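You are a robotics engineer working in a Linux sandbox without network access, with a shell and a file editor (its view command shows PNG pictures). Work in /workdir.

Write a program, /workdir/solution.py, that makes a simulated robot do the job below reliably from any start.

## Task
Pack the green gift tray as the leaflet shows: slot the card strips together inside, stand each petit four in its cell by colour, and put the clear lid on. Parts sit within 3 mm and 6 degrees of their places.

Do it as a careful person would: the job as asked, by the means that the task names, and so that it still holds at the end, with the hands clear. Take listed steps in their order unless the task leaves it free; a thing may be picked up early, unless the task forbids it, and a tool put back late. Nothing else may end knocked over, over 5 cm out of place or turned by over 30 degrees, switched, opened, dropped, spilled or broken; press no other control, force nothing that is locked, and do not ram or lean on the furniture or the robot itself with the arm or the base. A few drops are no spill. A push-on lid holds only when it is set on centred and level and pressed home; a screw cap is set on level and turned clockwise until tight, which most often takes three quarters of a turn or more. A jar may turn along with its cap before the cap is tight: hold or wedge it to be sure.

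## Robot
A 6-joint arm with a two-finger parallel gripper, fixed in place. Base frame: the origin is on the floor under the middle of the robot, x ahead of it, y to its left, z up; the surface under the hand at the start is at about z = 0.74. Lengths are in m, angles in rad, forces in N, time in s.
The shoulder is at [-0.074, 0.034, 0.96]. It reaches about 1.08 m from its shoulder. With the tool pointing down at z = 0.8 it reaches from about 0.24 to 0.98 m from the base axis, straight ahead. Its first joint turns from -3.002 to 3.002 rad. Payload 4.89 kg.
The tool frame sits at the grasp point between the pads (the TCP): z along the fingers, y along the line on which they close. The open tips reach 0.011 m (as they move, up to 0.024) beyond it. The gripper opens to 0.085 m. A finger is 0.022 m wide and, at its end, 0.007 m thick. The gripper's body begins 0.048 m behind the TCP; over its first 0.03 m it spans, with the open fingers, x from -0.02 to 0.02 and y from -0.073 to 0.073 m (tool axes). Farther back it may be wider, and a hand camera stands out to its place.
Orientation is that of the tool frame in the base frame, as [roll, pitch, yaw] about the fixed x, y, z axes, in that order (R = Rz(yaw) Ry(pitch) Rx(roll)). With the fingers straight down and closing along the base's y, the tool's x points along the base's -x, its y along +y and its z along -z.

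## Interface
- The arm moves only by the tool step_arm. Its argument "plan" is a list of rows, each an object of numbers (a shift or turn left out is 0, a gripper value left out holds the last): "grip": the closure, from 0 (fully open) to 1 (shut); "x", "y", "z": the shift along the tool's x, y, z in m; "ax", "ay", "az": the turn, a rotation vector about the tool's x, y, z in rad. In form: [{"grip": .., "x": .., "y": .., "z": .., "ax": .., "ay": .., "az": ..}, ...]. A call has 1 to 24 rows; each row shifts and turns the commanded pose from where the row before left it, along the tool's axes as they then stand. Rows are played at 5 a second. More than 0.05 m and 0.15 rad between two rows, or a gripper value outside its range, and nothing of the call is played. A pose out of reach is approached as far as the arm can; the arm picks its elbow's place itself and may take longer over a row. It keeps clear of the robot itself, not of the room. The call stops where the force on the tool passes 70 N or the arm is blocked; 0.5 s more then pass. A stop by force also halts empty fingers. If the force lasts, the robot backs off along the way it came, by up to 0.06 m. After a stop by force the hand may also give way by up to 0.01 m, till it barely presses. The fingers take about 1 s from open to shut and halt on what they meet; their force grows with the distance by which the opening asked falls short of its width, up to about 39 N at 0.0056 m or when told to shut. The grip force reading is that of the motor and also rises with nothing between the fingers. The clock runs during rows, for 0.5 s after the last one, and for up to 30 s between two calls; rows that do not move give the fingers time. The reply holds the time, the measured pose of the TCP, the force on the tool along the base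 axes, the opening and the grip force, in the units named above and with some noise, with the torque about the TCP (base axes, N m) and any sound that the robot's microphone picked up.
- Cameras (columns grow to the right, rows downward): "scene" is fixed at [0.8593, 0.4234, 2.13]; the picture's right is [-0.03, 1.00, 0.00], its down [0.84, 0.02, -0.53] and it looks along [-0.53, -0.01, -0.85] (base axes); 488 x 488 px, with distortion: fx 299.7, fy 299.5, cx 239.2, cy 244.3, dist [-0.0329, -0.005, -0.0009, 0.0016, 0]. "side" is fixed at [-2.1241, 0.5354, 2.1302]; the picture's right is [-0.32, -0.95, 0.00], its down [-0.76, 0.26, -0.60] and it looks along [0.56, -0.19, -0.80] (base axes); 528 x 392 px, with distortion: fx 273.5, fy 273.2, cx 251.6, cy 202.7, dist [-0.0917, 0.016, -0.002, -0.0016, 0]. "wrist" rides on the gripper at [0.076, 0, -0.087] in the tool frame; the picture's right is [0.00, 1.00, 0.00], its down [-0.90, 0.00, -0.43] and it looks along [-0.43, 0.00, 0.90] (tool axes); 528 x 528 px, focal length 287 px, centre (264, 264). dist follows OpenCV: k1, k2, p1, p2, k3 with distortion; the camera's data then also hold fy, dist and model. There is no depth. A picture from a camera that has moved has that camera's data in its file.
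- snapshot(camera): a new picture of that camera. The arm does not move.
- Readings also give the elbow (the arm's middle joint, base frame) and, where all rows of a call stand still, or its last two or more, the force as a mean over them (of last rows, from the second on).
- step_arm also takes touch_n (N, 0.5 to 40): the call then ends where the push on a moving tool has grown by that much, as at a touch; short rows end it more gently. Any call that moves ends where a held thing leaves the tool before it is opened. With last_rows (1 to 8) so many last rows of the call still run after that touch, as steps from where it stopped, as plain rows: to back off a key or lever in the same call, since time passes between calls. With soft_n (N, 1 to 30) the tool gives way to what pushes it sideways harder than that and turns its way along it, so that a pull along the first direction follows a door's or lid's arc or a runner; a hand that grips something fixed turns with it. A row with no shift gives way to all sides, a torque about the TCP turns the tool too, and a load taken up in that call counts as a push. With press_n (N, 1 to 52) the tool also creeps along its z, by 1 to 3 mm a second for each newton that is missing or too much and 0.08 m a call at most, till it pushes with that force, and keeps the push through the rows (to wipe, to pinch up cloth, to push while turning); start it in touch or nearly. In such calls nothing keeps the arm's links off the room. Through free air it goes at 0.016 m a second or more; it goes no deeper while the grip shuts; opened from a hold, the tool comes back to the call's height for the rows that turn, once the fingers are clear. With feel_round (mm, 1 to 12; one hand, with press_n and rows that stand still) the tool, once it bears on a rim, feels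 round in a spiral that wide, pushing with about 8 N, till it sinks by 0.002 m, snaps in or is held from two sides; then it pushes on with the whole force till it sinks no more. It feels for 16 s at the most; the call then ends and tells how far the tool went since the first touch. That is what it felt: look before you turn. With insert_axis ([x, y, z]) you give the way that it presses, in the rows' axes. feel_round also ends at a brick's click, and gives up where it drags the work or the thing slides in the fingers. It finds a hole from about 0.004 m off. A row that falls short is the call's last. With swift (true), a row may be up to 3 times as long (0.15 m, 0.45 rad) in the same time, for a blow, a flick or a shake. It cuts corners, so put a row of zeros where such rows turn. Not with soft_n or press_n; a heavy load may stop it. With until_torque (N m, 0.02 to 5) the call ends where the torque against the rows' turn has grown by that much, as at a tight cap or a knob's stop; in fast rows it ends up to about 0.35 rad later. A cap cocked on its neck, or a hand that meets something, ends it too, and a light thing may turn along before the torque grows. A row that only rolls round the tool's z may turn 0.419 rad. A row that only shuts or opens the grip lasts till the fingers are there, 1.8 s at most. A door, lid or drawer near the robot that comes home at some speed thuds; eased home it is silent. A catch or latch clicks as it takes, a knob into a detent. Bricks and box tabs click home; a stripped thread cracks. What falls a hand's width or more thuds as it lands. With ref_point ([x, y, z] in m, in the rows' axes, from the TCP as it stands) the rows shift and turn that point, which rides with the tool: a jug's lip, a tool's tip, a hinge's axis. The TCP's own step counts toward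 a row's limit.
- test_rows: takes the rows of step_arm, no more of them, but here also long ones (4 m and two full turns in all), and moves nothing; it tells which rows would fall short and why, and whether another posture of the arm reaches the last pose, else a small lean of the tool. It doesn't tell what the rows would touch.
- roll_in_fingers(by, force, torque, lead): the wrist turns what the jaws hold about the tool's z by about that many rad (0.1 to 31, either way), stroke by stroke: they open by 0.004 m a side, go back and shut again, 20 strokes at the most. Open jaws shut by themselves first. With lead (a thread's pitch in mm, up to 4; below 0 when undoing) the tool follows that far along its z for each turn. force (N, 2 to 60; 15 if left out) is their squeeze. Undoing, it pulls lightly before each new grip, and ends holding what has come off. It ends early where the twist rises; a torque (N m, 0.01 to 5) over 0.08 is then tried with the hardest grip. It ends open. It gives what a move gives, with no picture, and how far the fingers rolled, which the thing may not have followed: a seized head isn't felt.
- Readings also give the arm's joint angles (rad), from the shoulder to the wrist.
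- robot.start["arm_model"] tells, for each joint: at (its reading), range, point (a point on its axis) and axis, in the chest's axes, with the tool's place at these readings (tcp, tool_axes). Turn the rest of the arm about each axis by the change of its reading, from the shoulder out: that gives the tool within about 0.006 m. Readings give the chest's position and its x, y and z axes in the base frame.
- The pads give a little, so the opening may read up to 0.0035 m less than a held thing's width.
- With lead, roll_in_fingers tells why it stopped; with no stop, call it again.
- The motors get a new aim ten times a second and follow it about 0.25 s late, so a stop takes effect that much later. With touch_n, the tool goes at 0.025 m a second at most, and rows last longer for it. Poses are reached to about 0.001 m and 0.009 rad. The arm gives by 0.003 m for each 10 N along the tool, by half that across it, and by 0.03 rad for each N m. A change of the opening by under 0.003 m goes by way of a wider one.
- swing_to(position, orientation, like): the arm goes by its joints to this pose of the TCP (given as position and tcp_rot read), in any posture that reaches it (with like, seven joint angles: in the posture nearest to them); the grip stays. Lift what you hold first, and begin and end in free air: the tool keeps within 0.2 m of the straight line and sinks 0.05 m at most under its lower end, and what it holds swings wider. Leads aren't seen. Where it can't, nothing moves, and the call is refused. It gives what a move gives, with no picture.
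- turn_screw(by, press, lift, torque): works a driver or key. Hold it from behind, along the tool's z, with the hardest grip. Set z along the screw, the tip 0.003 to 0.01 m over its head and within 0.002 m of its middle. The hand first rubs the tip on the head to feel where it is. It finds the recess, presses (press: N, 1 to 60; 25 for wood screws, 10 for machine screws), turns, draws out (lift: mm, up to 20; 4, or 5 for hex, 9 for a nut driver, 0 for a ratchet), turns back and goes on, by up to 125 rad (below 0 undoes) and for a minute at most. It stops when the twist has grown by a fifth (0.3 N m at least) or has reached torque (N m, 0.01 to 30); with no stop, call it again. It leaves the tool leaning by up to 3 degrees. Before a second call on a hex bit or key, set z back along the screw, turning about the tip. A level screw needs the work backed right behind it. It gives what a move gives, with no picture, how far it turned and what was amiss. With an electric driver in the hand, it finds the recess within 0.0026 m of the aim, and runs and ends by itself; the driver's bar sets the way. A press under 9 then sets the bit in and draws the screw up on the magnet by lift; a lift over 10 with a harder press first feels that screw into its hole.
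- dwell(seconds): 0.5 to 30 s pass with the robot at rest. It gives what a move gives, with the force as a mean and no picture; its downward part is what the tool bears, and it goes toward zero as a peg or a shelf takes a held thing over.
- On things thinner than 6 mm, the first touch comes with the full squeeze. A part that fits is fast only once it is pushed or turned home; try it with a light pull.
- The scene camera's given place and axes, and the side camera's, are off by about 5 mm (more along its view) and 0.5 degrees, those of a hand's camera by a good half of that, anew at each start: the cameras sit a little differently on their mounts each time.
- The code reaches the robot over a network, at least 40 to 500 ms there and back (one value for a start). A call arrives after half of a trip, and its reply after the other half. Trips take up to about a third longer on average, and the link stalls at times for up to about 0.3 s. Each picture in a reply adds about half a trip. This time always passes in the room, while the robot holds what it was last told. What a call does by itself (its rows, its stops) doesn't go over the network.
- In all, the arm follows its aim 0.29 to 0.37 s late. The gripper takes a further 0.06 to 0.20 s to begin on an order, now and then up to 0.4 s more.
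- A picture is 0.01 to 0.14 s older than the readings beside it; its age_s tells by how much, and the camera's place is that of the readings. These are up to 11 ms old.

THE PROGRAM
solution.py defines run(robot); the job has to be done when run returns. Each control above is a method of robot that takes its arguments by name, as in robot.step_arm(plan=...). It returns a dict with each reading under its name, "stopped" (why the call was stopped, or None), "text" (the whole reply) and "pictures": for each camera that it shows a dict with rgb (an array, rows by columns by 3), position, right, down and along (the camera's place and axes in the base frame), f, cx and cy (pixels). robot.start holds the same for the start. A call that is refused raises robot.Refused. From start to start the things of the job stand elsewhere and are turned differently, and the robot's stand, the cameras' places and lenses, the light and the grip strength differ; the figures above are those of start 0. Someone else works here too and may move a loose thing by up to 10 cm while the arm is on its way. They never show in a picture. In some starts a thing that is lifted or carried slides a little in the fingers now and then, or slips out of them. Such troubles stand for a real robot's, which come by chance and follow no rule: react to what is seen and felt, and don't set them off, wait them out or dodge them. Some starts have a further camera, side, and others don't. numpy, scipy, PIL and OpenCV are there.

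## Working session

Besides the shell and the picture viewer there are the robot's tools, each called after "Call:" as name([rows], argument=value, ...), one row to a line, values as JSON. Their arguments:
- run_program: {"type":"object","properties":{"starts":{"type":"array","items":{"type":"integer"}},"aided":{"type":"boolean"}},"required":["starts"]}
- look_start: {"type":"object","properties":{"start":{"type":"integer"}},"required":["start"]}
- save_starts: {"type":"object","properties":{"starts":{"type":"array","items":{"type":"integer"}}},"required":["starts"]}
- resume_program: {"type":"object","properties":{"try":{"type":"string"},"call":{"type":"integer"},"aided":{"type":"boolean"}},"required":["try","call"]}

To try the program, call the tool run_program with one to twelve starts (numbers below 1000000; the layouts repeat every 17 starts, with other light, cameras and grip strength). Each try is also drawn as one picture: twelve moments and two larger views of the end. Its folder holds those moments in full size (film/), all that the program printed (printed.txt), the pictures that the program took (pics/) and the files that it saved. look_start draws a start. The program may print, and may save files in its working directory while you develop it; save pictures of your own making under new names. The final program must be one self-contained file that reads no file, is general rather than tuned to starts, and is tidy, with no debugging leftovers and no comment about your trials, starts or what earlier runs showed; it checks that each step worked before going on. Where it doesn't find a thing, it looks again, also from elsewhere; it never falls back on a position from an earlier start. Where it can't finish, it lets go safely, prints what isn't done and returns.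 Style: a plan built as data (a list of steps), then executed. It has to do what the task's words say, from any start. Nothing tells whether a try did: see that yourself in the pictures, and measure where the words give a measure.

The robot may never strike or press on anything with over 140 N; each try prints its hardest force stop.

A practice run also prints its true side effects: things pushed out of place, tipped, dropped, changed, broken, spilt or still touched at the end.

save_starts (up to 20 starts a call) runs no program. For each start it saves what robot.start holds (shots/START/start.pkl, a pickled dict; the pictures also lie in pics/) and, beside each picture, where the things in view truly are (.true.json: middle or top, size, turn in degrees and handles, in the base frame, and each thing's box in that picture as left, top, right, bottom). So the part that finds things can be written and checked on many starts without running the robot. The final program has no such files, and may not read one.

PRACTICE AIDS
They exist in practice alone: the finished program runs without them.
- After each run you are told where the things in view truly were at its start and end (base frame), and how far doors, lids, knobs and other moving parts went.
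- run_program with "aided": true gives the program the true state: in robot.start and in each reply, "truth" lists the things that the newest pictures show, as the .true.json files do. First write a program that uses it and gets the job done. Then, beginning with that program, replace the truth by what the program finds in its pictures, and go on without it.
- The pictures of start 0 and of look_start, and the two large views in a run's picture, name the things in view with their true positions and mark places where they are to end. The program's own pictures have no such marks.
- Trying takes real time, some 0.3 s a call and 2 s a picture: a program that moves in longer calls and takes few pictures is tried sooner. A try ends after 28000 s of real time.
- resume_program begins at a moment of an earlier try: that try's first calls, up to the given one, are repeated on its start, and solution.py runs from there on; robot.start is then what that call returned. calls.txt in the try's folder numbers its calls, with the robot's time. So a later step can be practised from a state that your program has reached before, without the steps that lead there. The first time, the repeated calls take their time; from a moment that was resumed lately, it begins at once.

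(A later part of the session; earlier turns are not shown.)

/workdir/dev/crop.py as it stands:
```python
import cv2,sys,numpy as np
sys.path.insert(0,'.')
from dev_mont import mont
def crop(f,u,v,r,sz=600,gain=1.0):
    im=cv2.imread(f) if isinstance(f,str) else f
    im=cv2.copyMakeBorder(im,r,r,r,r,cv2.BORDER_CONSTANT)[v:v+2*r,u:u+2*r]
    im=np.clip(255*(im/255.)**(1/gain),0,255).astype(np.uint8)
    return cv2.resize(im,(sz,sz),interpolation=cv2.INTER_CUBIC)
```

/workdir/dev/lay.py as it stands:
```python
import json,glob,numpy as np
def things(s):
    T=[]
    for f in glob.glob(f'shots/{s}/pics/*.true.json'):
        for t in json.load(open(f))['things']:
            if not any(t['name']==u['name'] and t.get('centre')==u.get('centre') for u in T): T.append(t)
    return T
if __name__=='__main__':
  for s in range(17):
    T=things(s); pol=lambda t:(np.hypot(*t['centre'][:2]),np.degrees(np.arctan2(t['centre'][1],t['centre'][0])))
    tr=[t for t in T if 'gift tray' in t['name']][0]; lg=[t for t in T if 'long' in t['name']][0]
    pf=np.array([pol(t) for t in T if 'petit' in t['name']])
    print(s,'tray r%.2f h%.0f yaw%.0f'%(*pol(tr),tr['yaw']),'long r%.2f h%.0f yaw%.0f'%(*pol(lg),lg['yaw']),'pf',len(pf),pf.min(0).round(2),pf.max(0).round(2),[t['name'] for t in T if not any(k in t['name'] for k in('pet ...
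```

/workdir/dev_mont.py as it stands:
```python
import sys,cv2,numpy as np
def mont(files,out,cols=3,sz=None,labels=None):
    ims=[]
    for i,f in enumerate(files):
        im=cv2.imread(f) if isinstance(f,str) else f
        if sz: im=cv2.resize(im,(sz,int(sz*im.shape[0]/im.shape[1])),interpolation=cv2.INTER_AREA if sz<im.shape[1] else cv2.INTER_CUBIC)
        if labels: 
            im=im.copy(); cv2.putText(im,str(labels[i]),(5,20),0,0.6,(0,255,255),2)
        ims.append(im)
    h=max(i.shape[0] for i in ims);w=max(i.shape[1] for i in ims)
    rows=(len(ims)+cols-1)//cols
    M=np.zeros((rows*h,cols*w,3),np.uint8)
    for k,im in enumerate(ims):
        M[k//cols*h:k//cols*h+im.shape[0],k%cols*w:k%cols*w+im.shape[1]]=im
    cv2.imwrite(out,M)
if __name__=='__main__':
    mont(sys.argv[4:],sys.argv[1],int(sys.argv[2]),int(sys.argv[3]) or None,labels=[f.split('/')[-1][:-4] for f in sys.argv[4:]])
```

```bash
cd /workdir && cat src/b_find.py && cat dev/lib.py dev/data.py dev/t_lid.py
```

```text
# ---------------------------------------------------------------- the card strips

def rack_shapes(x, y):
    inside = box(x, y, *RACK_HALF)
    return [share(inside) - share(box(x, y, *np.add(RACK_HALF, 0.025)) & ~inside)]


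def find_rack(views, centre, half):
    """The rough place of the wooden rack, at the height of its strips' upper edges, or None."""
    plane, step = np.array([centre[0], centre[1], TABLE + 0.015, 0.0]), 0.004
    wood = mosaic(views, lambda v: v.mask("wood"), plane, (half, half), step)
    score, place = best_match([wood], rack_shapes, 0.21, plane, step, np.radians(np.arange(0, 180, 2)))
    place[2:] = TABLE + RACK_TOP, nearest_turn(place[3], heading(place))
    return place if score > 0.45 else None


def card_lines(view, place, half, step):
    """From above: how much a thin line along x is brighter than both its sides."""
    blue, seen = view.from_above(np.log(view.rgb[..., 2] + 10), place, half, step)
    blue = cv2.GaussianBlur(blue, (0, 0), 0.0005 / step)
    aside = round(0.0035 / step)
    sides = np.maximum(np.roll(blue, aside, 0), np.roll(blue, -aside, 0))
    return (blue - sides) * seen, seen


def find_strips(view, rack):
    """The kinds and rough places of the strips that stand in the rack."""
    step = 0.001
    lines, _ = card_lines(view, rack, np.add(RACK_HALF, (0.025, 0.01)), step)
    bright = (cv2.blur(lines, (7, 1)) > 0.28).astype(np.uint8)
    bright = cv2.morphologyEx(bright, cv2.MORPH_CLOSE, np.ones((1, 21), np.uint8))
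    count, labels = cv2.connectedComponents(cv2.dilate(bright, np.ones((2, 1), np.uint8)))
    strips = []
    for label in range(1, count):
        y, x = (np.array(np.nonzero(labels == label)).T - np.array(lines.shape) // 2).T * step
        for kind, length in STRIP_LENGTH.items():
            if abs(np.ptp(x) - length) < 0.15 * length:
                slope, side = np.polyfit(x, y, 1)
                middle = (x.min() + x.max()) / 2
                centre = to_base(rack, [middle, side + slope * middle, 0])
                strips.append((kind, np.r_[centre, rack[3] + np.arctan(slope)]))
    return strips


def peak(values):
    """The index of the highest value, to a fraction of a step."""
    k = int(np.clip(np.argmax(values), 1, len(values) - 2))
    before, top, after = values[k - 1:k + 2]
    return k + np.clip(0.5 * (before - after) / min(before - 2 * top + after, -1e-9), -1, 1)


def fit_strip(view, strip, kind):
    """A racked strip's exact place from a view along it, or None."""
    strip, half, step = strip.copy(), STRIP_LENGTH[kind] / 2, 0.0005
    for aside in (0.012, 0.007):
        lines, seen = card_lines(view, strip, (half - 0.008, aside), step)
        x = (np.arange(lines.shape[1]) - lines.shape[1] // 2) * step
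        spots = np.array([(x[part].mean(), (peak(lines[:, part].mean(1)) - len(lines) // 2) * step)
                          for part in np.array_split(np.arange(len(x)), 10)
                          if lines[:, part].mean(1).max() > 0.18])
        if len(spots) < 7:
            return None
        side, slope = solve(lambda q: (q[0] + q[1] * spots[:, 0] - spots[:, 1]) / 5e-4,
                            np.array([np.median(spots[:, 1]), 0]), 1, 0.0, [1, 1])
        strip = np.r_[to_base(strip, [0, side, 0]), strip[3] + slope]
    ends = strip_ends(view, strip, half, 0.015)
    if abs(ends[1] - ends[0] - 2 * half) > 0.004:
        return None
    return np.r_[to_base(strip, [np.mean(ends), 0, 0]), strip[3]]


def strip_ends(view, strip, half, leeway):
    """Where the bright upper edge of a strip begins and ends along its x."""
    step, ends = 0.00025, []
    for side in (-1, 1):
        end = np.r_[to_base(strip, [side * half, 0, 0]), strip[3]]
        blue, _ = view.from_above(view.rgb[..., 2], end, (leeway, 0.004), step)
        middle = len(blue) // 2
        line = blue[middle - 2:middle + 3].mean(0) - blue[[0, 1, 2, -3, -2, -1]].mean(0)
        fall = -side * gaussian_filter1d(line, 0.0007 / step, order=1)
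        ends.append(side * half + (peak(fall) - len(fall) // 2) * step)
    return ends


# ---------------------------------------------------------------- the petits fours

def colour_patches(views, centre, half):
    """Rough positions of pink and green patches as large as a petit four."""
    plane, step, spots = np.array([centre[0], centre[1], TABLE + 0.025, 0.0]), 0.003, []
    disc = share(cv2.getStructuringElement(cv2.MORPH_ELLIPSE, (9, 9)).astype(np.float32))
    for colour in ("pink", "green"):
        filled = cv2.filter2D(mosaic(views, lambda v: v.mask(colour) * (1 - v.mask("red")),
                                     plane, (half, half), step), -1, disc)
        spots += [to_base(plane, [*spot, 0]) for spot, _ in summits(filled, 0.65, step)]
    return np.array(spots)


def summits(score, least, step):
    """Local maxima at least 25 mm apart, as (x, y) from the map's middle and as (row, column)."""
    score, found = score.copy(), []
    while score.max() > least:
        cell = np.unravel_index(score.argmax(), score.shape)
        found.append(((np.array(cell) - np.array(score.shape) // 2)[::-1] * step, cell))
        cv2.circle(score, (int(cell[1]), int(cell[0])), round(0.025 / step), -1.0, -1)
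    return found


def find_cakes(view, centre, half, height=TABLE + 0.002 + RING_HEIGHT):
    """Upright petits fours by the ring and dot on top: their colours and their rings' positions."""
    plane, step = np.array([centre[0], centre[1], height, 0.0]), 0.001
    radius = np.hypot(*np.mgrid[-13:14, -13:14]) * step
    disc = share((radius < 0.0132).astype(np.float32))
    pattern = ((radius < 0.0044) | (np.abs(radius - RING_RADIUS) < 0.001)).astype(np.float32)
    pattern = cv2.GaussianBlur(pattern, (0, 0), 1.0)
    pattern = pattern - (pattern * disc).sum()
    pattern *= disc / np.sqrt((pattern ** 2 * disc).sum())

    def mean(image):
        return cv2.filter2D(view.from_above(image, plane, (half, half), step)[0], -1, disc)

    level, seen = view.from_above(np.log(view.rgb[..., 1] + 10), plane, (half, half), step)
    level -= level.mean()
    spread = cv2.filter2D(level ** 2, -1, disc) - cv2.filter2D(level, -1, disc) ** 2
    match = cv2.filter2D(level, -1, pattern) / np.sqrt(np.maximum(spread, 0) + 0.05 ** 2)
    match *= cv2.filter2D(seen.astype(np.float32), -1, disc, borderType=cv2.BORDER_CONSTANT) > 0.97
    pink, green, redness = mean(view.mask("pink")), mean(view.mask("green")), mean(view.tint[0])
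    scores = {"pink": -match * (pink > 0.6), "green": -match * (green > 0.35),
              "brown": match * (pink < 0.6) * (green < 0.1) * (redness > 0.0)}
    return [(colour, to_base(plane, [*spot, 0]), score[cell])
            for colour, score in scores.items() for spot, cell in summits(score, 0.4, step)]


def fit_ring(views, colour, ring):
    """The exact position of a petit four's ring from close views of it, or None."""
    angle = np.linspace(0, 2 * np.pi, 36, endpoint=False)
    out = np.stack([np.cos(angle), np.sin(angle), 0 * angle], 1)
    tangents = np.cross([0, 0, 1], out)
    model = (np.r_[out * (RING_RADIUS - 0.001), out * (RING_RADIUS + 0.001)],
             np.r_[tangents, tangents], np.r_[out, -out])
    sign, start = 1 if colour == "brown" else -1, ring
    for reach in (3, 3, 2):
        matches = [Edges(v, sign * v.rgb[..., 1], np.r_[ring, 0], *model, reach) for v in views]
        if min(len(edges.points) for edges in matches) < 36:
            return None

        def errors(q):
            return np.concatenate([edges.misfit(v, np.r_[q, 0]) for v, edges in zip(views, matches)])

        ring = solve(errors, ring, 0.7, start, [0.01, 0.01, 0.005])
    return ring if np.median(np.abs(errors(ring))) < 0.8 else None


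# ---------------------------------------------------------------- the lid

def ribbon_shapes(x, y):
    cross = box(x, y, RIBBON_HALF[0], RIBBON_HALF[1]) | box(x, y, 0.042, 0.012)
    return [share(cross) - 2 * share(box(x, y, 0.07, 0.075) & ~cross)]


def find_lid(views, centre, half):
    """Rough places of the clear lid from the cross of its red ribbon and bow, or None."""
    plane, step = np.array([centre[0], centre[1], TABLE + RIBBON_HEIGHT + 0.004, 0.0]), 0.003
    red = mosaic(views, lambda v: v.mask("red"), plane, (half, half), step)
    score, place = best_match([red], ribbon_shapes, 0.105, plane, step, np.radians(np.arange(0, 180, 3)))
    place[2] = TABLE + RIBBON_HEIGHT
    return place if score > 0.3 else None
import sys,time;sys.path.insert(0,'dev')
from data import *
exec(''.join(open(f).read() for f in sorted(glob.glob('src/[a-y]_*.py'))))
def off(s):
    d=pickle.load(open(f'shots/{s}/start.pkl','rb')); p=d['pictures']['wrist']
    return np.array(p['position'])-Rotation.from_euler('xyz',d['tcp_rot']).as_matrix()@CAMERA_AT-d['position']
def view(s,n,m=np.zeros(6)): return View(pic(s,n),0.085,off(s),m)
import glob,pickle,sys,numpy as np,cv2
sys.path.insert(0,'dev'); sys.path.insert(0,'.')
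from dev_mont import mont
from crop import crop
from lay import things
DIRS={int(d.split('start')[1]):d for d in glob.glob('runs/00[67]_start*')}
def pic(s,n): return pickle.load(open(f'{DIRS[s]}/{n}.pkl','rb'))['pictures']['wrist']
np.set_printoptions(suppress=True,linewidth=200)
import sys;sys.path.insert(0,'dev')
from lib import *
from scipy.optimize import least_squares
M=pickle.load(open('dev/mounts.pkl','rb'))
def model(g):
    P=[];T=[];Rr=[]
    for sx in (-1,1):
        for y in np.r_[-49:-28:2,29:50:2]/1000: P.append([sx*g[0],y,0]);T.append([0,1,0]);Rr.append([-sx,0,0])
        for x in np.linspace(-.006,.006,9): P.append([x,sx*g[1],0]);T.append([1,0,0]);Rr.append([0,-sx,0])
    return map(lambda a:np.array(a,float),(P,T,Rr))
o=[]
for s in sorted(DIRS):
    if s==14: continue
    m=M[s][0]; S=[view(s,f'survey_{k}',m) for k in range(3)]; V=[view(s,f'lid_{k}',m) for k in range(3)]
    l0=find_lid(S,[.35,.35],.7); l1=find_lid(V[:1],l0,.2)
    x=np.r_[l1,.009,.0538]
    for reach in (6,4,3,2):
        E=[Edges(v,v.rgb[...,0]-v.rgb[...,1],x[:4],*model(x[4:]),reach) for v in V]
        def res(q):
            out=[]
            for k,(v,e) in enumerate(zip(V,E)):
                P=e.points.copy(); end=np.abs(P[:,1])>.05; P[end,1]=np.sign(P[end,1])*q[5]; P[~end,0]=np.sign(P[~end,0])*q[4]
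                r=e.misfit(v,q[:4],P); out.append(r[~(end&(k==2)&(np.sign(P[:,1])==np.sign(to_local(q[:4],v.at)[1])))])
            return np.concatenate(out)
        x=solve(res,x,reach/5,x,[1]*6)
    print(s,np.round((l0-x[:4])*[1e3,1e3,0,57.3]),np.round((l1-x[:4])*[1e3,1e3,0,57.3]),np.round(x*[1e3,1e3,1e3,57.3,1e3,1e3],2),np.median(np.abs(res(x))).round(2))
    if s in (0,4,9):
        for v in V: o.append(v.from_above(v.rgb,x[:4]+[0,0,0.019*(v is not V[0]),0],(.06,.06),0.0003)[0][:,:,::-1].astype(np.uint8))
mont(o,'v/a.png',5)
```

```bash
cd /workdir && cat dev/base.py && cat dev/ex4.py && cat shots/0/pics/*wrist*.true.json | head -150
```

```text
import numpy as np, cv2, pickle
from scipy.spatial.transform import Rotation as Rot
def rpy(r): return Rot.from_euler('xyz',r).as_matrix()
def down(yaw,pitch=0.0):
    # camera looks toward heading yaw; pitch>0 tips fingers toward heading
    return Rot.from_euler('z',yaw).as_matrix()@Rot.from_euler('y',-pitch).as_matrix()@np.diag([-1.,1,-1])
CAM=np.array([0.076,0,-0.087])
class Arm:
    def __init__(s,robot):
        s.r=robot; s.last=robot.start; s.sync(); s.n=0; s.log=[]
    def sync(s):
        s.p=np.array(s.last['position']); s.R=rpy(s.last['tcp_rot'])
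    def rows(s,p,R,step=0.045,turn=0.14,grip=None,n=None):
        d=np.array(p)-s.p; w=Rot.from_matrix(s.R.T@R).as_rotvec()
        n=n or max(1,int(np.ceil(max(np.linalg.norm(d)/step,np.linalg.norm(w)/turn))))
        out=[];Rk=s.R
        for k in range(n):
            l=Rk.T@d/n
            row=dict(x=l[0],y=l[1],z=l[2],ax=w[0]/n,ay=w[1]/n,az=w[2]/n)
            if grip is not None: row['grip']=grip
            out.append({a:float(b) for a,b in row.items()}); Rk=Rk@Rot.from_rotvec(w/n).as_matrix()
        s.p=np.array(p,float); s.R=R
        return out
    def play(s,rows,**kw):
        for i in range(0,len(rows),24):
            s.last=s.r.step_arm(plan=rows[i:i+24],**kw)
            if s.last['stopped']:
                print('STOP',s.last['stopped']); s.sync(); break
        return s.last
    def go(s,p,R=None,grip=None,step=0.045,hold=0,**kw):
        r=s.play(s.rows(p,s.R if R is None else R,grip=grip,step=step)+[{'x':0.}]*hold,**kw)
        s.report('go')
        return r
    def grip(s,g,hold=2):
        r=s.play([{'grip':g}]+[{'x':0.}]*hold); s.report('grip %.3f'%g); return r
    def report(s,tag):
        l=s.last
        print(tag,'t',l['clock'],'pos',l['position'],'err mm',np.round((np.array(l['position'])-s.p)*1000,1),'rot',np.round(Rot.from_matrix(rpy(l['tcp_rot'])@s.R.T).as_rotvec(),4),'F',l['force'],'T',l['torque'],'w',l['gripper_width'],'gf',l['grasp_force'],'pics',list(l.get('pictures',{})))
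    def snap(s,name,cam='wrist'):
        r=s.r.snapshot(camera=cam)
        pickle.dump(r,open('%s.pkl'%name,'wb'))
        cv2.imwrite('%s.png'%name,r['pictures'][cam]['rgb'][:,:,::-1])
        return r
    def camat(s,c,R,**kw):
        return s.go(np.array(c)-R@CAM,R,hold=1,**kw)
def ray(pic,u,v):
    return np.array(pic['along'])+np.array(pic['right'])*(u-pic['cx'])/pic['f']+np.array(pic['down'])*(v-pic['cy'])/pic['f']
def hit(pic,u,v,z):
    d=ray(pic,u,v); c=np.array(pic['position']); return c+d*(z-c[2])/d[2]
def proj(pic,P):
    q=np.asarray(P)-pic['position']; z=q@pic['along']
    return np.stack([pic['cx']+pic['f']*(q@pic['right'])/z,pic['cy']+pic['f']*(q@pic['down'])/z],-1)
def run(robot):
    a=Arm(robot)
    T=robot.start['truth']
    if isinstance(T,dict): T=T.get('things',T)

    e=rpy(robot.start['tcp_rot']); st={'yaw':np.arctan2(-e[1,0],-e[0,0])}
    def go(p,yaw,pitch=0):
        p=np.array(p,float); p0=a.p.copy(); y0=st['yaw']; t0=st.get('pitch',0)
        n=int(np.ceil(max(np.linalg.norm(p-p0)/0.045,np.hypot(yaw-y0,pitch-t0)/0.14,1)))
        rows=[]
        for k in range(1,n+1):
            s=k/n; rows+=a.rows(p0+(p-p0)*s,down(y0+(yaw-y0)*s,t0+(pitch-t0)*s),step=0.05,turn=0.15)
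        a.play(rows+[{'x':0.}]*2); st['yaw']=yaw; st['pitch']=pitch
    d=lambda y:np.array([np.cos(y),np.sin(y),0]); Z=lambda z:np.array([0,0,z])
    print('start',robot.start['position'],np.degrees(st['yaw']))
    go(a.p*[1,1,0]+Z(1.15),st['yaw'])
    pics=[]
    for k,h in enumerate(np.radians([85,47,9])):
        go(d(h)*0.5+Z(1.2),h,0.1); pics.append(a.snap('survey_%d'%k)['pictures']['wrist'])
    pick=lambda n:[t for t in T if n in t['name']]
    tr=pick('gift tray')[0]; c=np.array(tr['centre'])*[1,1,0]; hd=np.arctan2(c[1],c[0])
    near=lambda y,h,per:h+(y-h+per/2)%per-per/2
    psi=near(np.radians(tr['yaw']+90),hd,np.pi)
    lg=pick('long')[0]; lc=np.array(lg['centre'])*[1,1,0]; ly=near(np.radians(lg['yaw']),np.arctan2(lc[1],lc[0]),np.pi)
    go(lc+d(ly+np.pi/2)*0.06+Z(1.0),ly); a.snap('rack_0')
    go(lc+Z(0.95),ly); a.snap('rack_1')
    sh=np.array(pick('short')[0]['centre'])*[1,1,0]
    go(sh+Z(0.85),ly); a.snap('rack_2')
    go(lc+d(ly+np.pi/2)*0.06+Z(0.93),ly-np.pi/2); a.snap('rack_3')
    q=np.pi/2
    for k,(off,z,yaw,pitch) in enumerate([(0,0.91,psi-q,0),(0.09,0.82,psi-q,0),(0,1.05,psi,0),(-0.1,0.87,psi,0.35),(0,0.90,psi,0),(0.02,0.88,psi,-0.35),(0,0.91,psi+q,0),(0.09,0.82,psi+q,0)]):
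        go(c+d(yaw)*off+Z(z),yaw,pitch); a.snap('tray_%d'%k)
        if k==2: pass
    P=[]
    for pic in pics:
        im=pic['rgb'].astype(float); m=(im[...,0]>2.2*im[...,1])&(im[...,0]>1.8*im[...,2])&(im[...,0]>50)
        for v,u in zip(*np.nonzero(m)):
            p=hit(pic,u,v,0.785)
            if 0.08<np.linalg.norm(p[:2]-c[:2])<0.26 and abs((p-c)@d(psi+q))<0.12 and (p-c)@d(psi)<0: P.append(p)
    L=np.median(P,0)*[1,1,0]; print('lid',L,len(P))
    go(L+Z(0.95),psi+q); a.snap('lid_0')
    go(L+Z(0.87),psi+q); a.snap('lid_1')
    go(L+Z(0.90),psi); a.snap('lid_2')
    pf=[np.array(t['centre'])*[1,1,0] for t in pick('petit')]
    m=np.mean(pf,0); go(m+Z(1.0),np.arctan2(m[1],m[0])); a.snap('pf_0')
    for k,n in enumerate(('brown','pink','green')):
        p=np.array(pick(n+' ')[-1]['centre'])*[1,1,0]
        go(p+Z(0.86),np.arctan2(p[1],p[0])); a.snap('pf_%d'%(k+1))
{"time_s": 0.0, "things": [{"name": "green gift tray", "centre": [0.364, 0.574, 0.752], "size": [0.306, 0.114, 0.024], "yaw": -58.0, "tilt": 0, "foot_top_z": [0.74, 0.764], "box": [156, 308, 351, 434]}, {"name": "long card strip", "centre": [0.556, 0.255, 0.759], "size": [0.287, 0.002, 0.026], "yaw": 36.0, "tilt": 0, "foot_top_z": [0.746, 0.772], "box": [123, 477, 141, 499]}, {"name": "short card strip", "centre": [0.425, 0.314, 0.759], "size": [0.095, 0.002, 0.026], "yaw": 36.0, "tilt": 0, "foot_top_z": [0.746, 0.772]}, {"name": "short card strip", "centre": [0.538, 0.397, 0.759], "size": [0.095, 0.002, 0.026], "yaw": 36.0, "tilt": 0, "foot_top_z": [0.746, 0.772], "box": [134, 434, 176, 471]}, {"name": "short card strip", "centre": [0.562, 0.365, 0.759], "size": [0.095, 0.002, 0.026], "yaw": 36.0, "tilt": 0, "foot_top_z": [0.746, 0.772], "box": [119, 443, 161, 478]}, {"name": "brown chocolate petit four",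 "centre": [-0.067, 0.815, 0.757], "size": [0.033, 0.033, 0.035], "yaw": -46.0, "tilt": 0, "foot_top_z": [0.74, 0.775], "box": [468, 25, 523, 71]}, {"name": "pink raspberry petit four", "centre": [0.017, 0.597, 0.757], "size": [0.033, 0.033, 0.035], "yaw": -35.0, "tilt": 0, "foot_top_z": [0.74, 0.775], "box": [249, 129, 280, 163]}, {"name": "green pistachio petit four", "centre": [0.063, 0.54, 0.757], "size": [0.033, 0.033, 0.035], "yaw": 94.0, "tilt": 0, "foot_top_z": [0.74, 0.775], "box": [199, 174, 229, 205]}, {"name": "brown chocolate petit four", "centre": [-0.008, 0.872, 0.757], "size": [0.033, 0.033, 0.035], "yaw": -34.0, "tilt": 0, "foot_top_z": [0.74, 0.775], "box": [504, 102, 528, 137]}, {"name": "pink raspberry petit four", "centre": [0.095, 0.718, 0.761], "size": [0.033, 0.033, 0.035], "yaw": -45.0, "tilt": 0, "foot_top_z": [0.744, 0.779], "box": [351, 203, 384, 234]}, {"name": "green pistachio petit four", "centre": [0.154, 0.669, 0.761], "size": [0.033, 0.033, 0.035], "yaw": -82.0, "tilt": 0, "foot_top_z": [0.744, 0.779], "box": [308, 248, 336, 278]}, {"name": "green pistachio petit four", "centre": [0.18, 0.718, 0.761], "size": [0.033, 0.033, 0.035], "yaw": -45.0, "tilt": 0, "foot_top_z": [0.744, 0.779], "box": [343, 266, 372, 296]}, {"name": "pink raspberry petit four", "centre": [0.138, 0.76, 0.761], "size": [0.033, 0.033, 0.035], "yaw": -45.0, "tilt": 0, "foot_top_z": [0.744, 0.779], "box": [379, 236, 413, 267]}, {"name": "brown chocolate petit four", "centre": [0.095, 0.803, 0.761], "size": [0.033, 0.033, 0.035], "yaw": -45.0, "tilt": 0, "foot_top_z": [0.744, 0.779], "box": [420, 202, 459, 234]}, {"name": "green pistachio petit four", "centre": [0.235, 0.767, 0.761], "size": [0.033, 0.033, 0.035], "yaw": -78.0, "tilt": 0, "foot_top_z": [0.744, 0.779],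 "box": [373, 301, 402, 322]}, {"name": "pink raspberry petit four", "centre": [0.18, 0.803, 0.761], "size": [0.033, 0.033, 0.035], "yaw": -45.0, "tilt": 0, "foot_top_z": [0.744, 0.779], "box": [405, 266, 439, 296]}]}
```

View /workdir/start0/pics/000_scene.png

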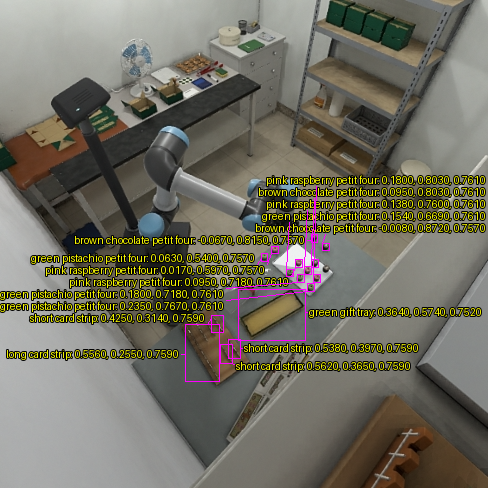

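```bash
cd /workdir && ls runs/007_start4 && python3 dev_mont.py v/a.png 4 400 runs/007_start4/survey_1.png runs/007_start4/rack_0.png runs/007_start4/rack_1.png runs/007_start4/rack_2.png runs/007_start4/rack_3.png runs/007_start4/tray_2.png runs/007_start4/tray_4.png runs/007_start4/lid_0.png runs/007_start4/lid_1.png runs/007_start4/lid_2.png runs/007_start4/pf_0.png runs/007_start4/pf_2.png; cat dev/t_tray.py dev/t_find.py dev/t_s.py; cat dev/lay.py; python3 -c "
import json
for t in json.load(open('shots/0/pics/000_scene.true.json'))['things']: print(t)"
```

```text
calls.txt
film
film.png
lid_0.pkl
lid_0.png
lid_1.pkl
lid_1.png
lid_2.pkl
lid_2.png
pf_0.pkl
pf_0.png
pf_1.pkl
pf_1.png
pf_2.pkl
pf_2.png
pf_3.pkl
pf_3.png
pics
printed.txt
rack_0.pkl
rack_0.png
rack_1.pkl
rack_1.png
rack_2.pkl
rack_2.png
rack_3.pkl
rack_3.png
solution.py
survey_0.pkl
survey_0.png
survey_1.pkl
survey_1.png
survey_2.pkl
survey_2.png
tray_0.pkl
tray_0.png
tray_1.pkl
tray_1.png
tray_2.pkl
tray_2.png
tray_3.pkl
tray_3.png
tray_4.pkl
tray_4.png
tray_5.pkl
tray_5.png
tray_6.pkl
tray_6.png
tray_7.pkl
tray_7.png
import sys;sys.path.insert(0,"dev")
from lib import *
if __name__=='__main__':
  M={}
  for s in sorted(DIRS):
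    t0=time.time()
    tr=[t for t in things(s) if 'gift' in t['name']][0]
    if s==12: tr=dict(centre=[0.395,0.559],yaw=-44)
    S=[view(s,f'survey_{k}') for k in range(3)]
    t=find_tray(S if s!=12 else [view(s,'tray_2')],np.array([0.35,0.35]),0.7); t1=time.time()
    V=[view(s,f'tray_{k}') for k in range(8) if (s,k)!=(12,0)]
    t2=fit_tray(V[2 if s!=12 else 1],t)
    if t2 is None: print(s,'none',t); continue
    m,t3,w=fit_mount(V,t2); M[s]=(m,t3)
    print(s,'coarse',np.round((t[:2]-tr['centre'][:2])*1e3),'fine',np.round((t3[:3]-[*tr['centre'][:2],.74])*1e3,1),np.round(np.degrees(nearest_turn(t3[3]-np.radians(tr['yaw']),0)),1),'off',np.round(off(s)*1e3,1),'m',np.round(m*1e3,1),'w %.2f'%w,'%.1f %.1f'%(t1-t0,time.time()-t1),end=' | ')
    for sub in ([0,4,6],[0,2,3,6],[0,1,2,6,7]):
        if s==12: break
        mm,tt,w=fit_mount([V[k] for k in sub],t2); v=V[4]; v.set_mount(mm); 
        P=v.tcp+v.tool@[0,0,0.03]; a=v.project(P); v.set_mount(m); print(np.round((a-v.project(P))/286.8*140,1),'%.1f'%((tt[2]-t3[2])*1e3),end=' ')
    print()
  pickle.dump(M,open('dev/mounts.pkl','wb'))
import sys;sys.path.insert(0,'dev')
from lib import *
M=pickle.load(open('dev/mounts.pkl','rb'))
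for s in sorted(DIRS):
    if s==14: continue
    m=M[s][0]; T=things(s); S=[view(s,f'survey_{k}',m) for k in range(3)]
    rack=find_rack(S,[.35,.35],.7); lg=[t for t in T if 'long' in t['name']][0]; L=np.r_[lg['centre'],np.radians(lg['yaw'])]
    v=view(s,'rack_0',m); r2=find_rack([v],rack,.3); st=find_strips(v,r2)
    print(s,'rack',np.round(to_local(L,rack[:3])[:2]*1e3),np.round(to_local(L,r2[:3])[:2]*1e3),np.degrees([rack[3]-L[3],r2[3]-L[3]]).round(),''.join(k[0] for k,p in st),end=' ')
    for kind,n in (('long','rack_1'),('short','rack_2')):
        t=[t for t in T if kind in t['name']][0]; P=np.r_[t['centre'],np.radians(t['yaw'])]
        g=min([p for k,p in st if k==kind],key=lambda p:apart(p,P),default=None)
        f=None if g is None else fit_strip(view(s,n,m),g,kind)
        print(kind[0],None if g is None else np.round(to_local(P,g[:3])[:2]*1e3),None if f is None else (np.round(to_local(P,f[:3])[:2]*1e3,1).tolist(),float(np.degrees(f[3]-P[3]).round(1))),end=' ')
    cp=colour_patches(S,[.35,.35],.7); c=np.median(cp,0); print('patches',len(cp),max(apart(p,c) for p in cp).__round__(2),end=' ')
    for v in (S[0],view(s,'pf_0',m)):
        C=find_cakes(v,c,.4)
        print(' '.join(col[0]+':'+','.join('%d'%(x[2]*100) for x in C if x[0]==col) for col in ('brown','pink','green')),end=' | ')
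    print()
import sys;sys.path.insert(0,'dev')
from lib import *
M=pickle.load(open('dev/mounts.pkl','rb'))
o=[]
for s in (0,1,6):
    m=M[s][0]; T=things(s); lg=[t for t in T if 'long' in t['name']][0]; L=np.r_[lg['centre'][:2],.772,np.radians(lg['yaw'])]
    v=view(s,'rack_0',m); r2=find_rack([v],L,.3); st=find_strips(v,r2)
    h=np.add(RACK_HALF,(0.025,0.01)); im=v.from_above(v.rgb,r2,h,0.001)[0][:,:,::-1].astype(np.uint8); l=card_lines(v,r2,h,0.001)[0]
    a=np.vstack([im,cv2.cvtColor(np.clip(l*500,0,255).astype(np.uint8),cv2.COLOR_GRAY2BGR)])
    print(s,[(k,np.round(to_local(r2,p[:3])[:2]*1e3).tolist()) for k,p in st])
    v=view(s,'rack_1',m); print(np.round(np.array(strip_ends(v,L,.1435,.015))*1e3,1),v.project(to_base(L,[[-.1435,0,0],[.1435,0,0]])).round().tolist())
    im=v.from_above(v.rgb,L,(.175,.02),0.001)[0][:,:,::-1].astype(np.uint8); l=card_lines(v,L,(.175,.02),0.001)[0]
    o.append(cv2.resize(np.vstack([a,im,cv2.cvtColor(np.clip(l*500,0,255).astype(np.uint8),cv2.COLOR_GRAY2BGR)]),None,fx=1.8,fy=1.8))
mont(o,'v/a.png',3)
import json,glob,numpy as np
def things(s):
    T=[]
    for f in glob.glob(f'shots/{s}/pics/*.true.json'):
        for t in json.load(open(f))['things']:
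            if not any(t['name']==u['name'] and t.get('centre')==u.get('centre') for u in T): T.append(t)
    return T
if __name__=='__main__':
  for s in range(17):
    T=things(s); pol=lambda t:(np.hypot(*t['centre'][:2]),np.degrees(np.arctan2(t['centre'][1],t['centre'][0])))
    tr=[t for t in T if 'gift tray' in t['name']][0]; lg=[t for t in T if 'long' in t['name']][0]
    pf=np.array([pol(t) for t in T if 'petit' in t['name']])
    print(s,'tray r%.2f h%.0f yaw%.0f'%(*pol(tr),tr['yaw']),'long r%.2f h%.0f yaw%.0f'%(*pol(lg),lg['yaw']),'pf',len(pf),pf.min(0).round(2),pf.max(0).round(2),[t['name'] for t in T if not any(k in t['name'] for k in('petit','strip','gift tray'))])
{'name': 'green gift tray', 'centre': [0.364, 0.574, 0.752], 'size': [0.306, 0.114, 0.024], 'yaw': -58.0, 'tilt': 0, 'foot_top_z': [0.74, 0.764], 'box': [238, 289, 305, 340]}
{'name': 'long card strip', 'centre': [0.556, 0.255, 0.759], 'size': [0.287, 0.002, 0.026], 'yaw': 36.0, 'tilt': 0, 'foot_top_z': [0.746, 0.772], 'box': [185, 324, 219, 381]}
{'name': 'short card strip', 'centre': [0.425, 0.314, 0.759], 'size': [0.095, 0.002, 0.026], 'yaw': 36.0, 'tilt': 0, 'foot_top_z': [0.746, 0.772], 'box': [211, 315, 223, 332]}
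{'name': 'short card strip', 'centre': [0.538, 0.397, 0.759], 'size': [0.095, 0.002, 0.026], 'yaw': 36.0, 'tilt': 0, 'foot_top_z': [0.746, 0.772], 'box': [228, 339, 240, 358]}
{'name': 'short card strip', 'centre': [0.562, 0.365, 0.759], 'size': [0.095, 0.002, 0.026], 'yaw': 36.0, 'tilt': 0, 'foot_top_z': [0.746, 0.772], 'box': [220, 344, 232, 363]}
{'name': 'brown chocolate petit four', 'centre': [-0.067, 0.815, 0.757], 'size': [0.033, 0.033, 0.035], 'yaw': -46.0, 'tilt': 0, 'foot_top_z': [0.74, 0.775], 'box': [311, 234, 317, 242]}
{'name': 'pink raspberry petit four', 'centre': [0.017, 0.597, 0.757], 'size': [0.033, 0.033, 0.035], 'yaw': -35.0, 'tilt': 0, 'foot_top_z': [0.74, 0.775], 'box': [271, 246, 278, 253]}
{'name': 'green pistachio petit four', 'centre': [0.063, 0.54, 0.757], 'size': [0.033, 0.033, 0.035], 'yaw': 94.0, 'tilt': 0, 'foot_top_z': [0.74, 0.775], 'box': [261, 253, 267, 261]}
{'name': 'brown chocolate petit four', 'centre': [-0.008, 0.872, 0.757], 'size': [0.033, 0.033, 0.035], 'yaw': -34.0, 'tilt': 0, 'foot_top_z': [0.74, 0.775], 'box': [322, 243, 329, 250]}
{'name': 'pink raspberry petit four', 'centre': [0.095, 0.718, 0.761], 'size': [0.033, 0.033, 0.035], 'yaw': -45.0, 'tilt': 0, 'foot_top_z': [0.744, 0.779], 'box': [295, 259, 302, 267]}
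{'name': 'green pistachio petit four', 'centre': [0.154, 0.669, 0.761], 'size': [0.033, 0.033, 0.035], 'yaw': -82.0, 'tilt': 0, 'foot_top_z': [0.744, 0.779], 'box': [286, 269, 293, 276]}
{'name': 'green pistachio petit four', 'centre': [0.18, 0.718, 0.761], 'size': [0.033, 0.033, 0.035], 'yaw': -45.0, 'tilt': 0, 'foot_top_z': [0.744, 0.779], 'box': [297, 274, 304, 282]}
{'name': 'pink raspberry petit four', 'centre': [0.138, 0.76, 0.761], 'size': [0.033, 0.033, 0.035], 'yaw': -45.0, 'tilt': 0, 'foot_top_z': [0.744, 0.779], 'box': [304, 266, 311, 274]}
{'name': 'brown chocolate petit four', 'centre': [0.095, 0.803, 0.761], 'size': [0.033, 0.033, 0.035], 'yaw': -45.0, 'tilt': 0, 'foot_top_z': [0.744, 0.779], 'box': [311, 259, 318, 267]}
{'name': 'green pistachio petit four', 'centre': [0.235, 0.767, 0.761], 'size': [0.033, 0.033, 0.035], 'yaw': -78.0, 'tilt': 0, 'foot_top_z': [0.744, 0.779], 'box': [307, 283, 314, 291]}
{'name': 'pink raspberry petit four', 'centre': [0.18, 0.803, 0.761], 'size': [0.033, 0.033, 0.035], 'yaw': -45.0, 'tilt': 0, 'foot_top_z': [0.744, 0.779], 'box': [313, 274, 320, 282]}
```

View /workdir/v/a.png

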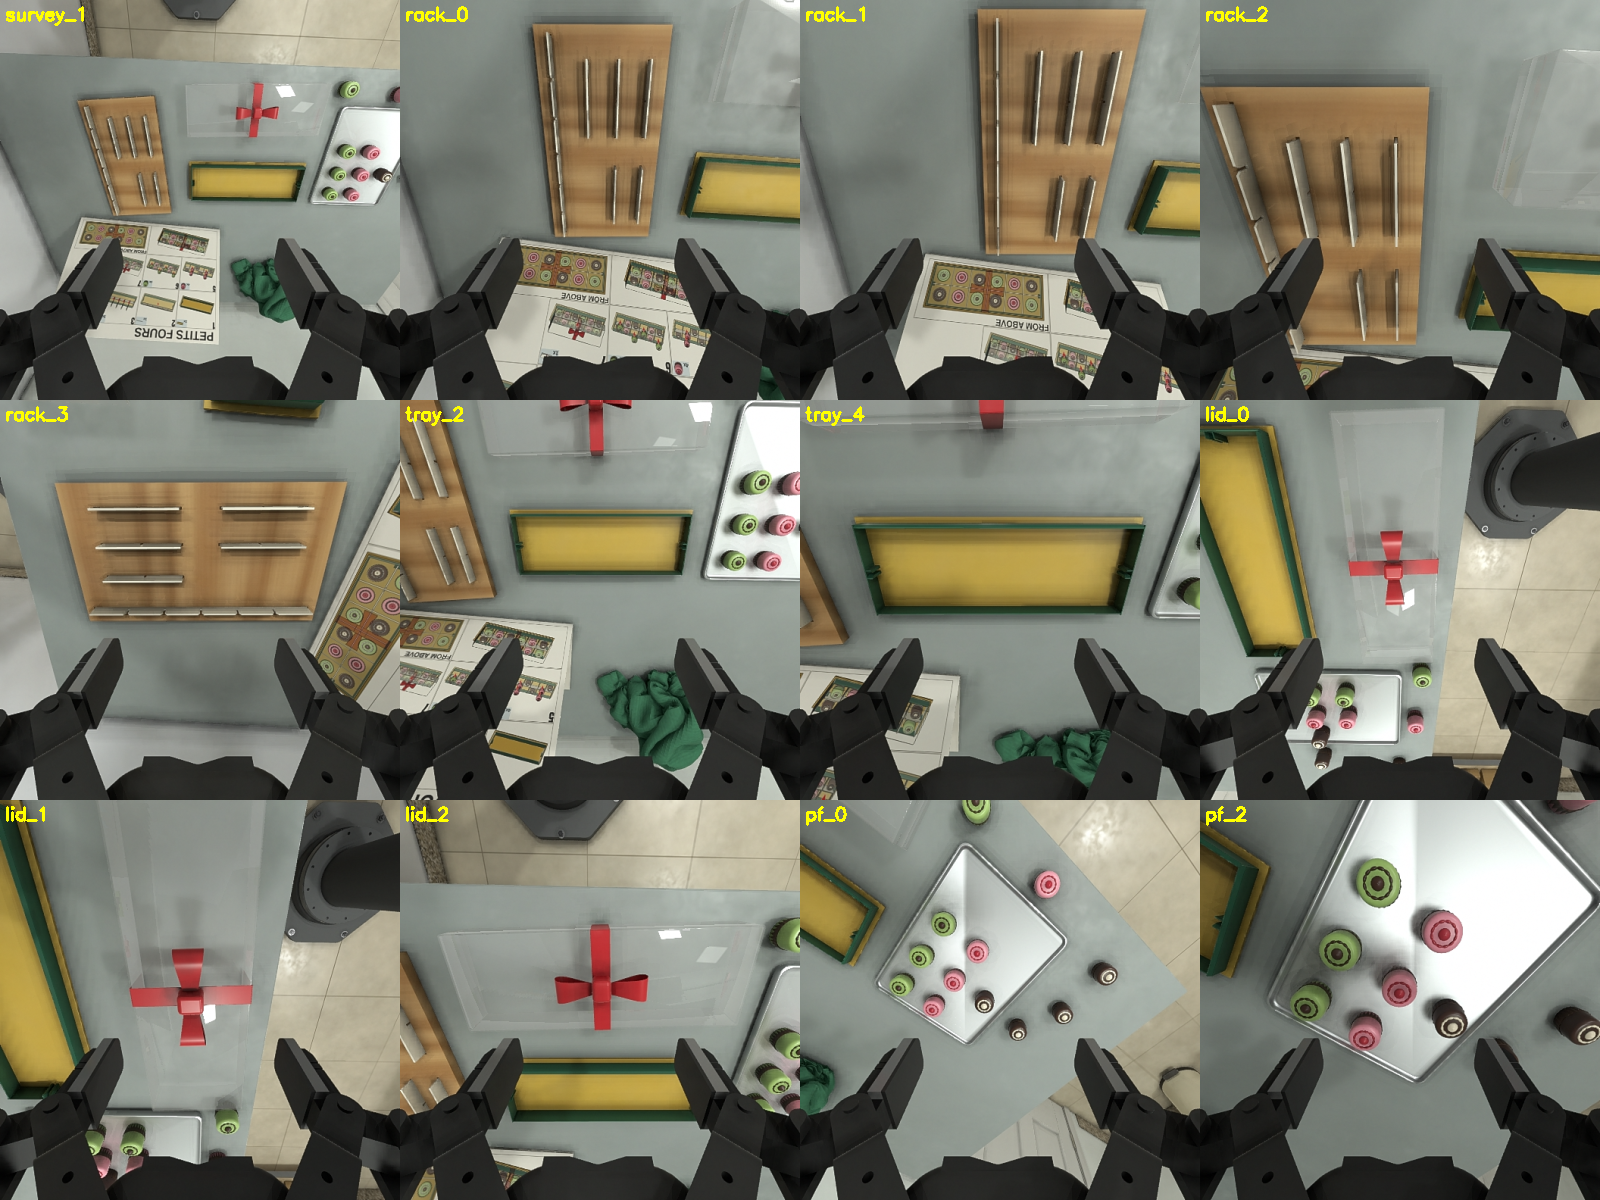

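```bash
cd /workdir && ls runs runs/007_start4/pics | head -70; cat runs/007_start4/pics/003_wrist.json 2>/dev/null | head -30; head -8 runs/007_start4/calls.txt | cut -c1-200; ls runs/005_start15 runs/004_start15; df -h . | tail -1; cat dev/ex3.py
```

```text
runs:
002_start1
003_start15
004_start15
005_start15
006_start0
006_start1
006_start2
006_start3
007_start10
007_start11
007_start12
007_start13
007_start14
007_start16
007_start4
007_start5
007_start6
007_start7
007_start8
007_start9
008_start14

runs/007_start4/pics:
000_scene.json
000_scene.png
000_side.json
000_side.png
000_wrist.json
000_wrist.png
004_wrist.json
004_wrist.png
006_wrist.json
006_wrist.png
009_wrist.json
009_wrist.png
011_wrist.json
011_wrist.png
014_wrist.json
014_wrist.png
016_wrist.json
016_wrist.png
019_wrist.json
019_wrist.png
021_wrist.json
021_wrist.png
024_wrist.json
024_wrist.png
026_wrist.json
026_wrist.png
029_wrist.json
029_wrist.png
031_wrist.json
031_wrist.png
033_wrist.json
033_wrist.png
036_wrist.json
036_wrist.png
039_wrist.json
039_wrist.png
041_wrist.json
041_wrist.png
044_wrist.json
044_wrist.png
046_wrist.json
046_wrist.png
049_wrist.json
049_wrist.png
051_wrist.json
051_wrist.png
1 1.8 s step_arm
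2 5.3 s step_arm
3 5.6 s snapshot
4 8.7 s step_arm
5 9.0 s snapshot
6 12.1 s step_arm
7 12.3 s snapshot
8 15.4 s step_arm
runs/004_start15:
calls.txt
film
film.png
grip_00.pkl
grip_00.png
grip_03.pkl
grip_03.png
grip_05.pkl
grip_05.png
grip_06.pkl
grip_06.png
grip_08.pkl
grip_08.png
grip_09.pkl
grip_09.png
grip_10.pkl
grip_10.png
guide_a.pkl
guide_a.png
guide_b.pkl
guide_b.png
lid_00.pkl
lid_00.png
lid_01.pkl
lid_01.png
lid_02.pkl
lid_02.png
lid_03.pkl
lid_03.png
lid_04.pkl
lid_04.png
lid_05.pkl
lid_05.png
lid_06.pkl
lid_06.png
mid.pkl
mid.png
pf_00.pkl
pf_00.png
pf_01.pkl
pf_01.png
pf_02.pkl
pf_02.png
pf_03.pkl
pf_03.png
pf_04.pkl
pf_04.png
pf_side.pkl
pf_side.png
pics
printed.txt
rack_00.pkl
rack_00.png
rack_01.pkl
rack_01.png
rack_02.pkl
rack_02.png
rack_03.pkl
rack_03.png
rack_04.pkl
rack_04.png
rack_05.pkl
rack_05.png
solution.py
tray_00.pkl
tray_00.png
tray_01.pkl
tray_01.png
tray_02.pkl
tray_02.png
tray_03.pkl
tray_03.png
tray_04.pkl
tray_04.png
tray_05.pkl
tray_05.png
tray_06.pkl
tray_06.png
tray_07.pkl
tray_07.png
tray_08.pkl
tray_08.png
tray_09.pkl
tray_09.png
tray_10.pkl
tray_10.png
tray_11.pkl
tray_11.png
tray_12.pkl
tray_12.png
tray_13.pkl
tray_13.png

runs/005_start15:
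calls.txt
film
film.png
log.pkl
pics
printed.txt
short_0.pkl
short_0.png
short_1.pkl
short_1.png
short_2.pkl
short_2.png
short_3.pkl
short_3.png
short_4.pkl
short_4.png
short_5.pkl
short_5.png
short_s.pkl
short_s.png
short_t.pkl
short_t.png
solution.py
/dev/vda        252G  2.2G   80G   3% /
def run(robot):
    a=Arm(robot)
    log=[]
    def mv(p,R=None,hold=1,tag=''):
        a.play(a.rows(p,a.R if R is None else R)+[{'x':0.}]*hold)
        l=a.last; log.append((tag,a.p.copy(),a.R.copy(),l['position'],l['tcp_rot'],l['joint angles']))
    mv([0.5,0.3,0.95],down(0.5),3)
    for ax in range(3):
        e=np.eye(3)[ax]
        for s in [1]*14+[-1]*14:
            mv(a.p+e*s*0.0004,tag='ax%d'%ax,hold=0)
    for s in [1]*8+[-1]*8:
        mv(a.p,Rot.from_euler('z',s*0.0015).as_matrix()@a.R,tag='yaw',hold=0)
    for k in range(3):
        for s in [-1]*8+[1]*8: mv(a.p+[0,0,s*0.01],tag='z',hold=1)
    pickle.dump((log,robot.start['arm_model']),open('log.pkl','wb'))
    # strips
    yaw=np.radians(-11); n=np.array([np.cos(yaw),np.sin(yaw),0])
    for name,c,off in (('short',[0.45,-0.071,0.772],0.0),):
        R=down(yaw); c=np.array(c)
        a.go(c+[0,0,0.1],R,grip=0.8,hold=3); a.snap(name+'_0')
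        a.go(c+[0,0,0.04],hold=1); a.snap(name+'_1')
        a.go(c+[0,0,0.014],hold=1,step=0.01);a.snap(name+'_2')
        a.grip(1.0); a.snap(name+'_3')
        a.go(c+[0,0,0.04],step=0.005,hold=1); a.go(c+[0,0,0.15],hold=1); a.snap(name+'_4')
        a.go([0.35,0.1,1.1])
        cam=np.array(robot.start['pictures']['scene']['position']); al=robot.start['pictures']['scene']['along']
        a.go(cam+al*0.30+[0,0,0.03],down(np.radians(63)),hold=2); a.snap(name+'_s','scene'); a.snap(name+'_5')
        a.go(cam+al*0.22+[0,0,0.02],down(np.radians(63)),hold=2); a.snap(name+'_t','scene')
```

```bash
cd /workdir && cat runs/007_start4/pics/004_wrist.json; ls runs/007_start4/pics/; python3 dev_mont.py v/a.png 3 528 runs/005_start15/short_2.png runs/005_start15/short_4.png runs/005_start15/short_t.png; python3 -c "
import pickle;d=pickle.load(open('shots/0/start.pkl','rb'));print({k:v for k,v in d.items() if k not in('pictures','text')})"
```

```text
{"position": [0.0352, 0.4159, 1.2771], "right": [-0.9964, 0.0859, -0.0008], "down": [0.0731, 0.8524, 0.5177], "along": [0.0452, 0.5158, -0.8555], "f": 286.8, "cx": 264.0, "cy": 264.0, "age_s": 0.044}000_scene.json
000_scene.png
000_side.json
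000_side.png
000_wrist.json
000_wrist.png
004_wrist.json
004_wrist.png
006_wrist.json
006_wrist.png
009_wrist.json
009_wrist.png
011_wrist.json
011_wrist.png
014_wrist.json
014_wrist.png
016_wrist.json
016_wrist.png
019_wrist.json
019_wrist.png
021_wrist.json
021_wrist.png
024_wrist.json
024_wrist.png
026_wrist.json
026_wrist.png
029_wrist.json
029_wrist.png
031_wrist.json
031_wrist.png
033_wrist.json
033_wrist.png
036_wrist.json
036_wrist.png
039_wrist.json
039_wrist.png
041_wrist.json
041_wrist.png
044_wrist.json
044_wrist.png
046_wrist.json
046_wrist.png
049_wrist.json
049_wrist.png
051_wrist.json
051_wrist.png
053_wrist.json
053_wrist.png
056_wrist.json
056_wrist.png
{'stopped': None, 'clock': 0.0, 'position': [0.0728, 0.5962, 1.0033], 'tcp_rot': [3.141, 0.0, 3.142], 'force': [0.1, 0.4, 0.1], 'torque': [-0.01, 0.02, 0.04], 'gripper_width': 0.0855, 'grasp_force': 0.0, 'joint angles': [1.323, 0.26, 0.0, 1.635, 1.895, 1.571, 1.323], 'elbow': [0.0779, 0.1078, 1.3706], 'chest position': [0.0, -0.0, 0.96], 'chest axes': [[1.0, 0.0, 0.0], [0.0, 1.0, 0.0], [0.0, 0.0, 1.0]], 'arm_model': {'at': [1.32313, 0.26093, 0.0, 1.63537, 1.8963, 1.5708, 1.32313], 'range': [[-2.96706, 2.96706], [-1.65806, 1.95477], [0.0, 0.0], [0.03491, 2.86234], [-1.15192, 4.76475], [-2.96706, 2.96706], [-3.05433, 3.05433]], 'point': [[0.06, 0.0, 0.0], [-0.0738, 0.0338, 0.0], [-0.0738, 0.0338, 0.0], [0.0801, 0.108, 0.4106], [0.1712, 0.4681, 0.2853], [0.048, 0.4992, 0.2853], [0.0726, 0.5962, 0.1853]], 'axis': [[0.0, 0.0, 1.0], [-0.9695, 0.2452, 0.0], [0.0, 0.0, 0.0], [-0.9695, 0.2452, 0.0], [0.9695, -0.2452, 0.0], [-0.2452, -0.9695, -0.0001], [0.0001, 0.0001, -1.0]], 'slides': [False, False, False, False, False, False, False], 'tcp': [0.0726, 0.5962, 0.0433], 'tool_axes': [[-1.0, 0.0, -0.0001], [0.0, 1.0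, 0.0001], [0.0001, 0.0001, -1.0]]}}
```

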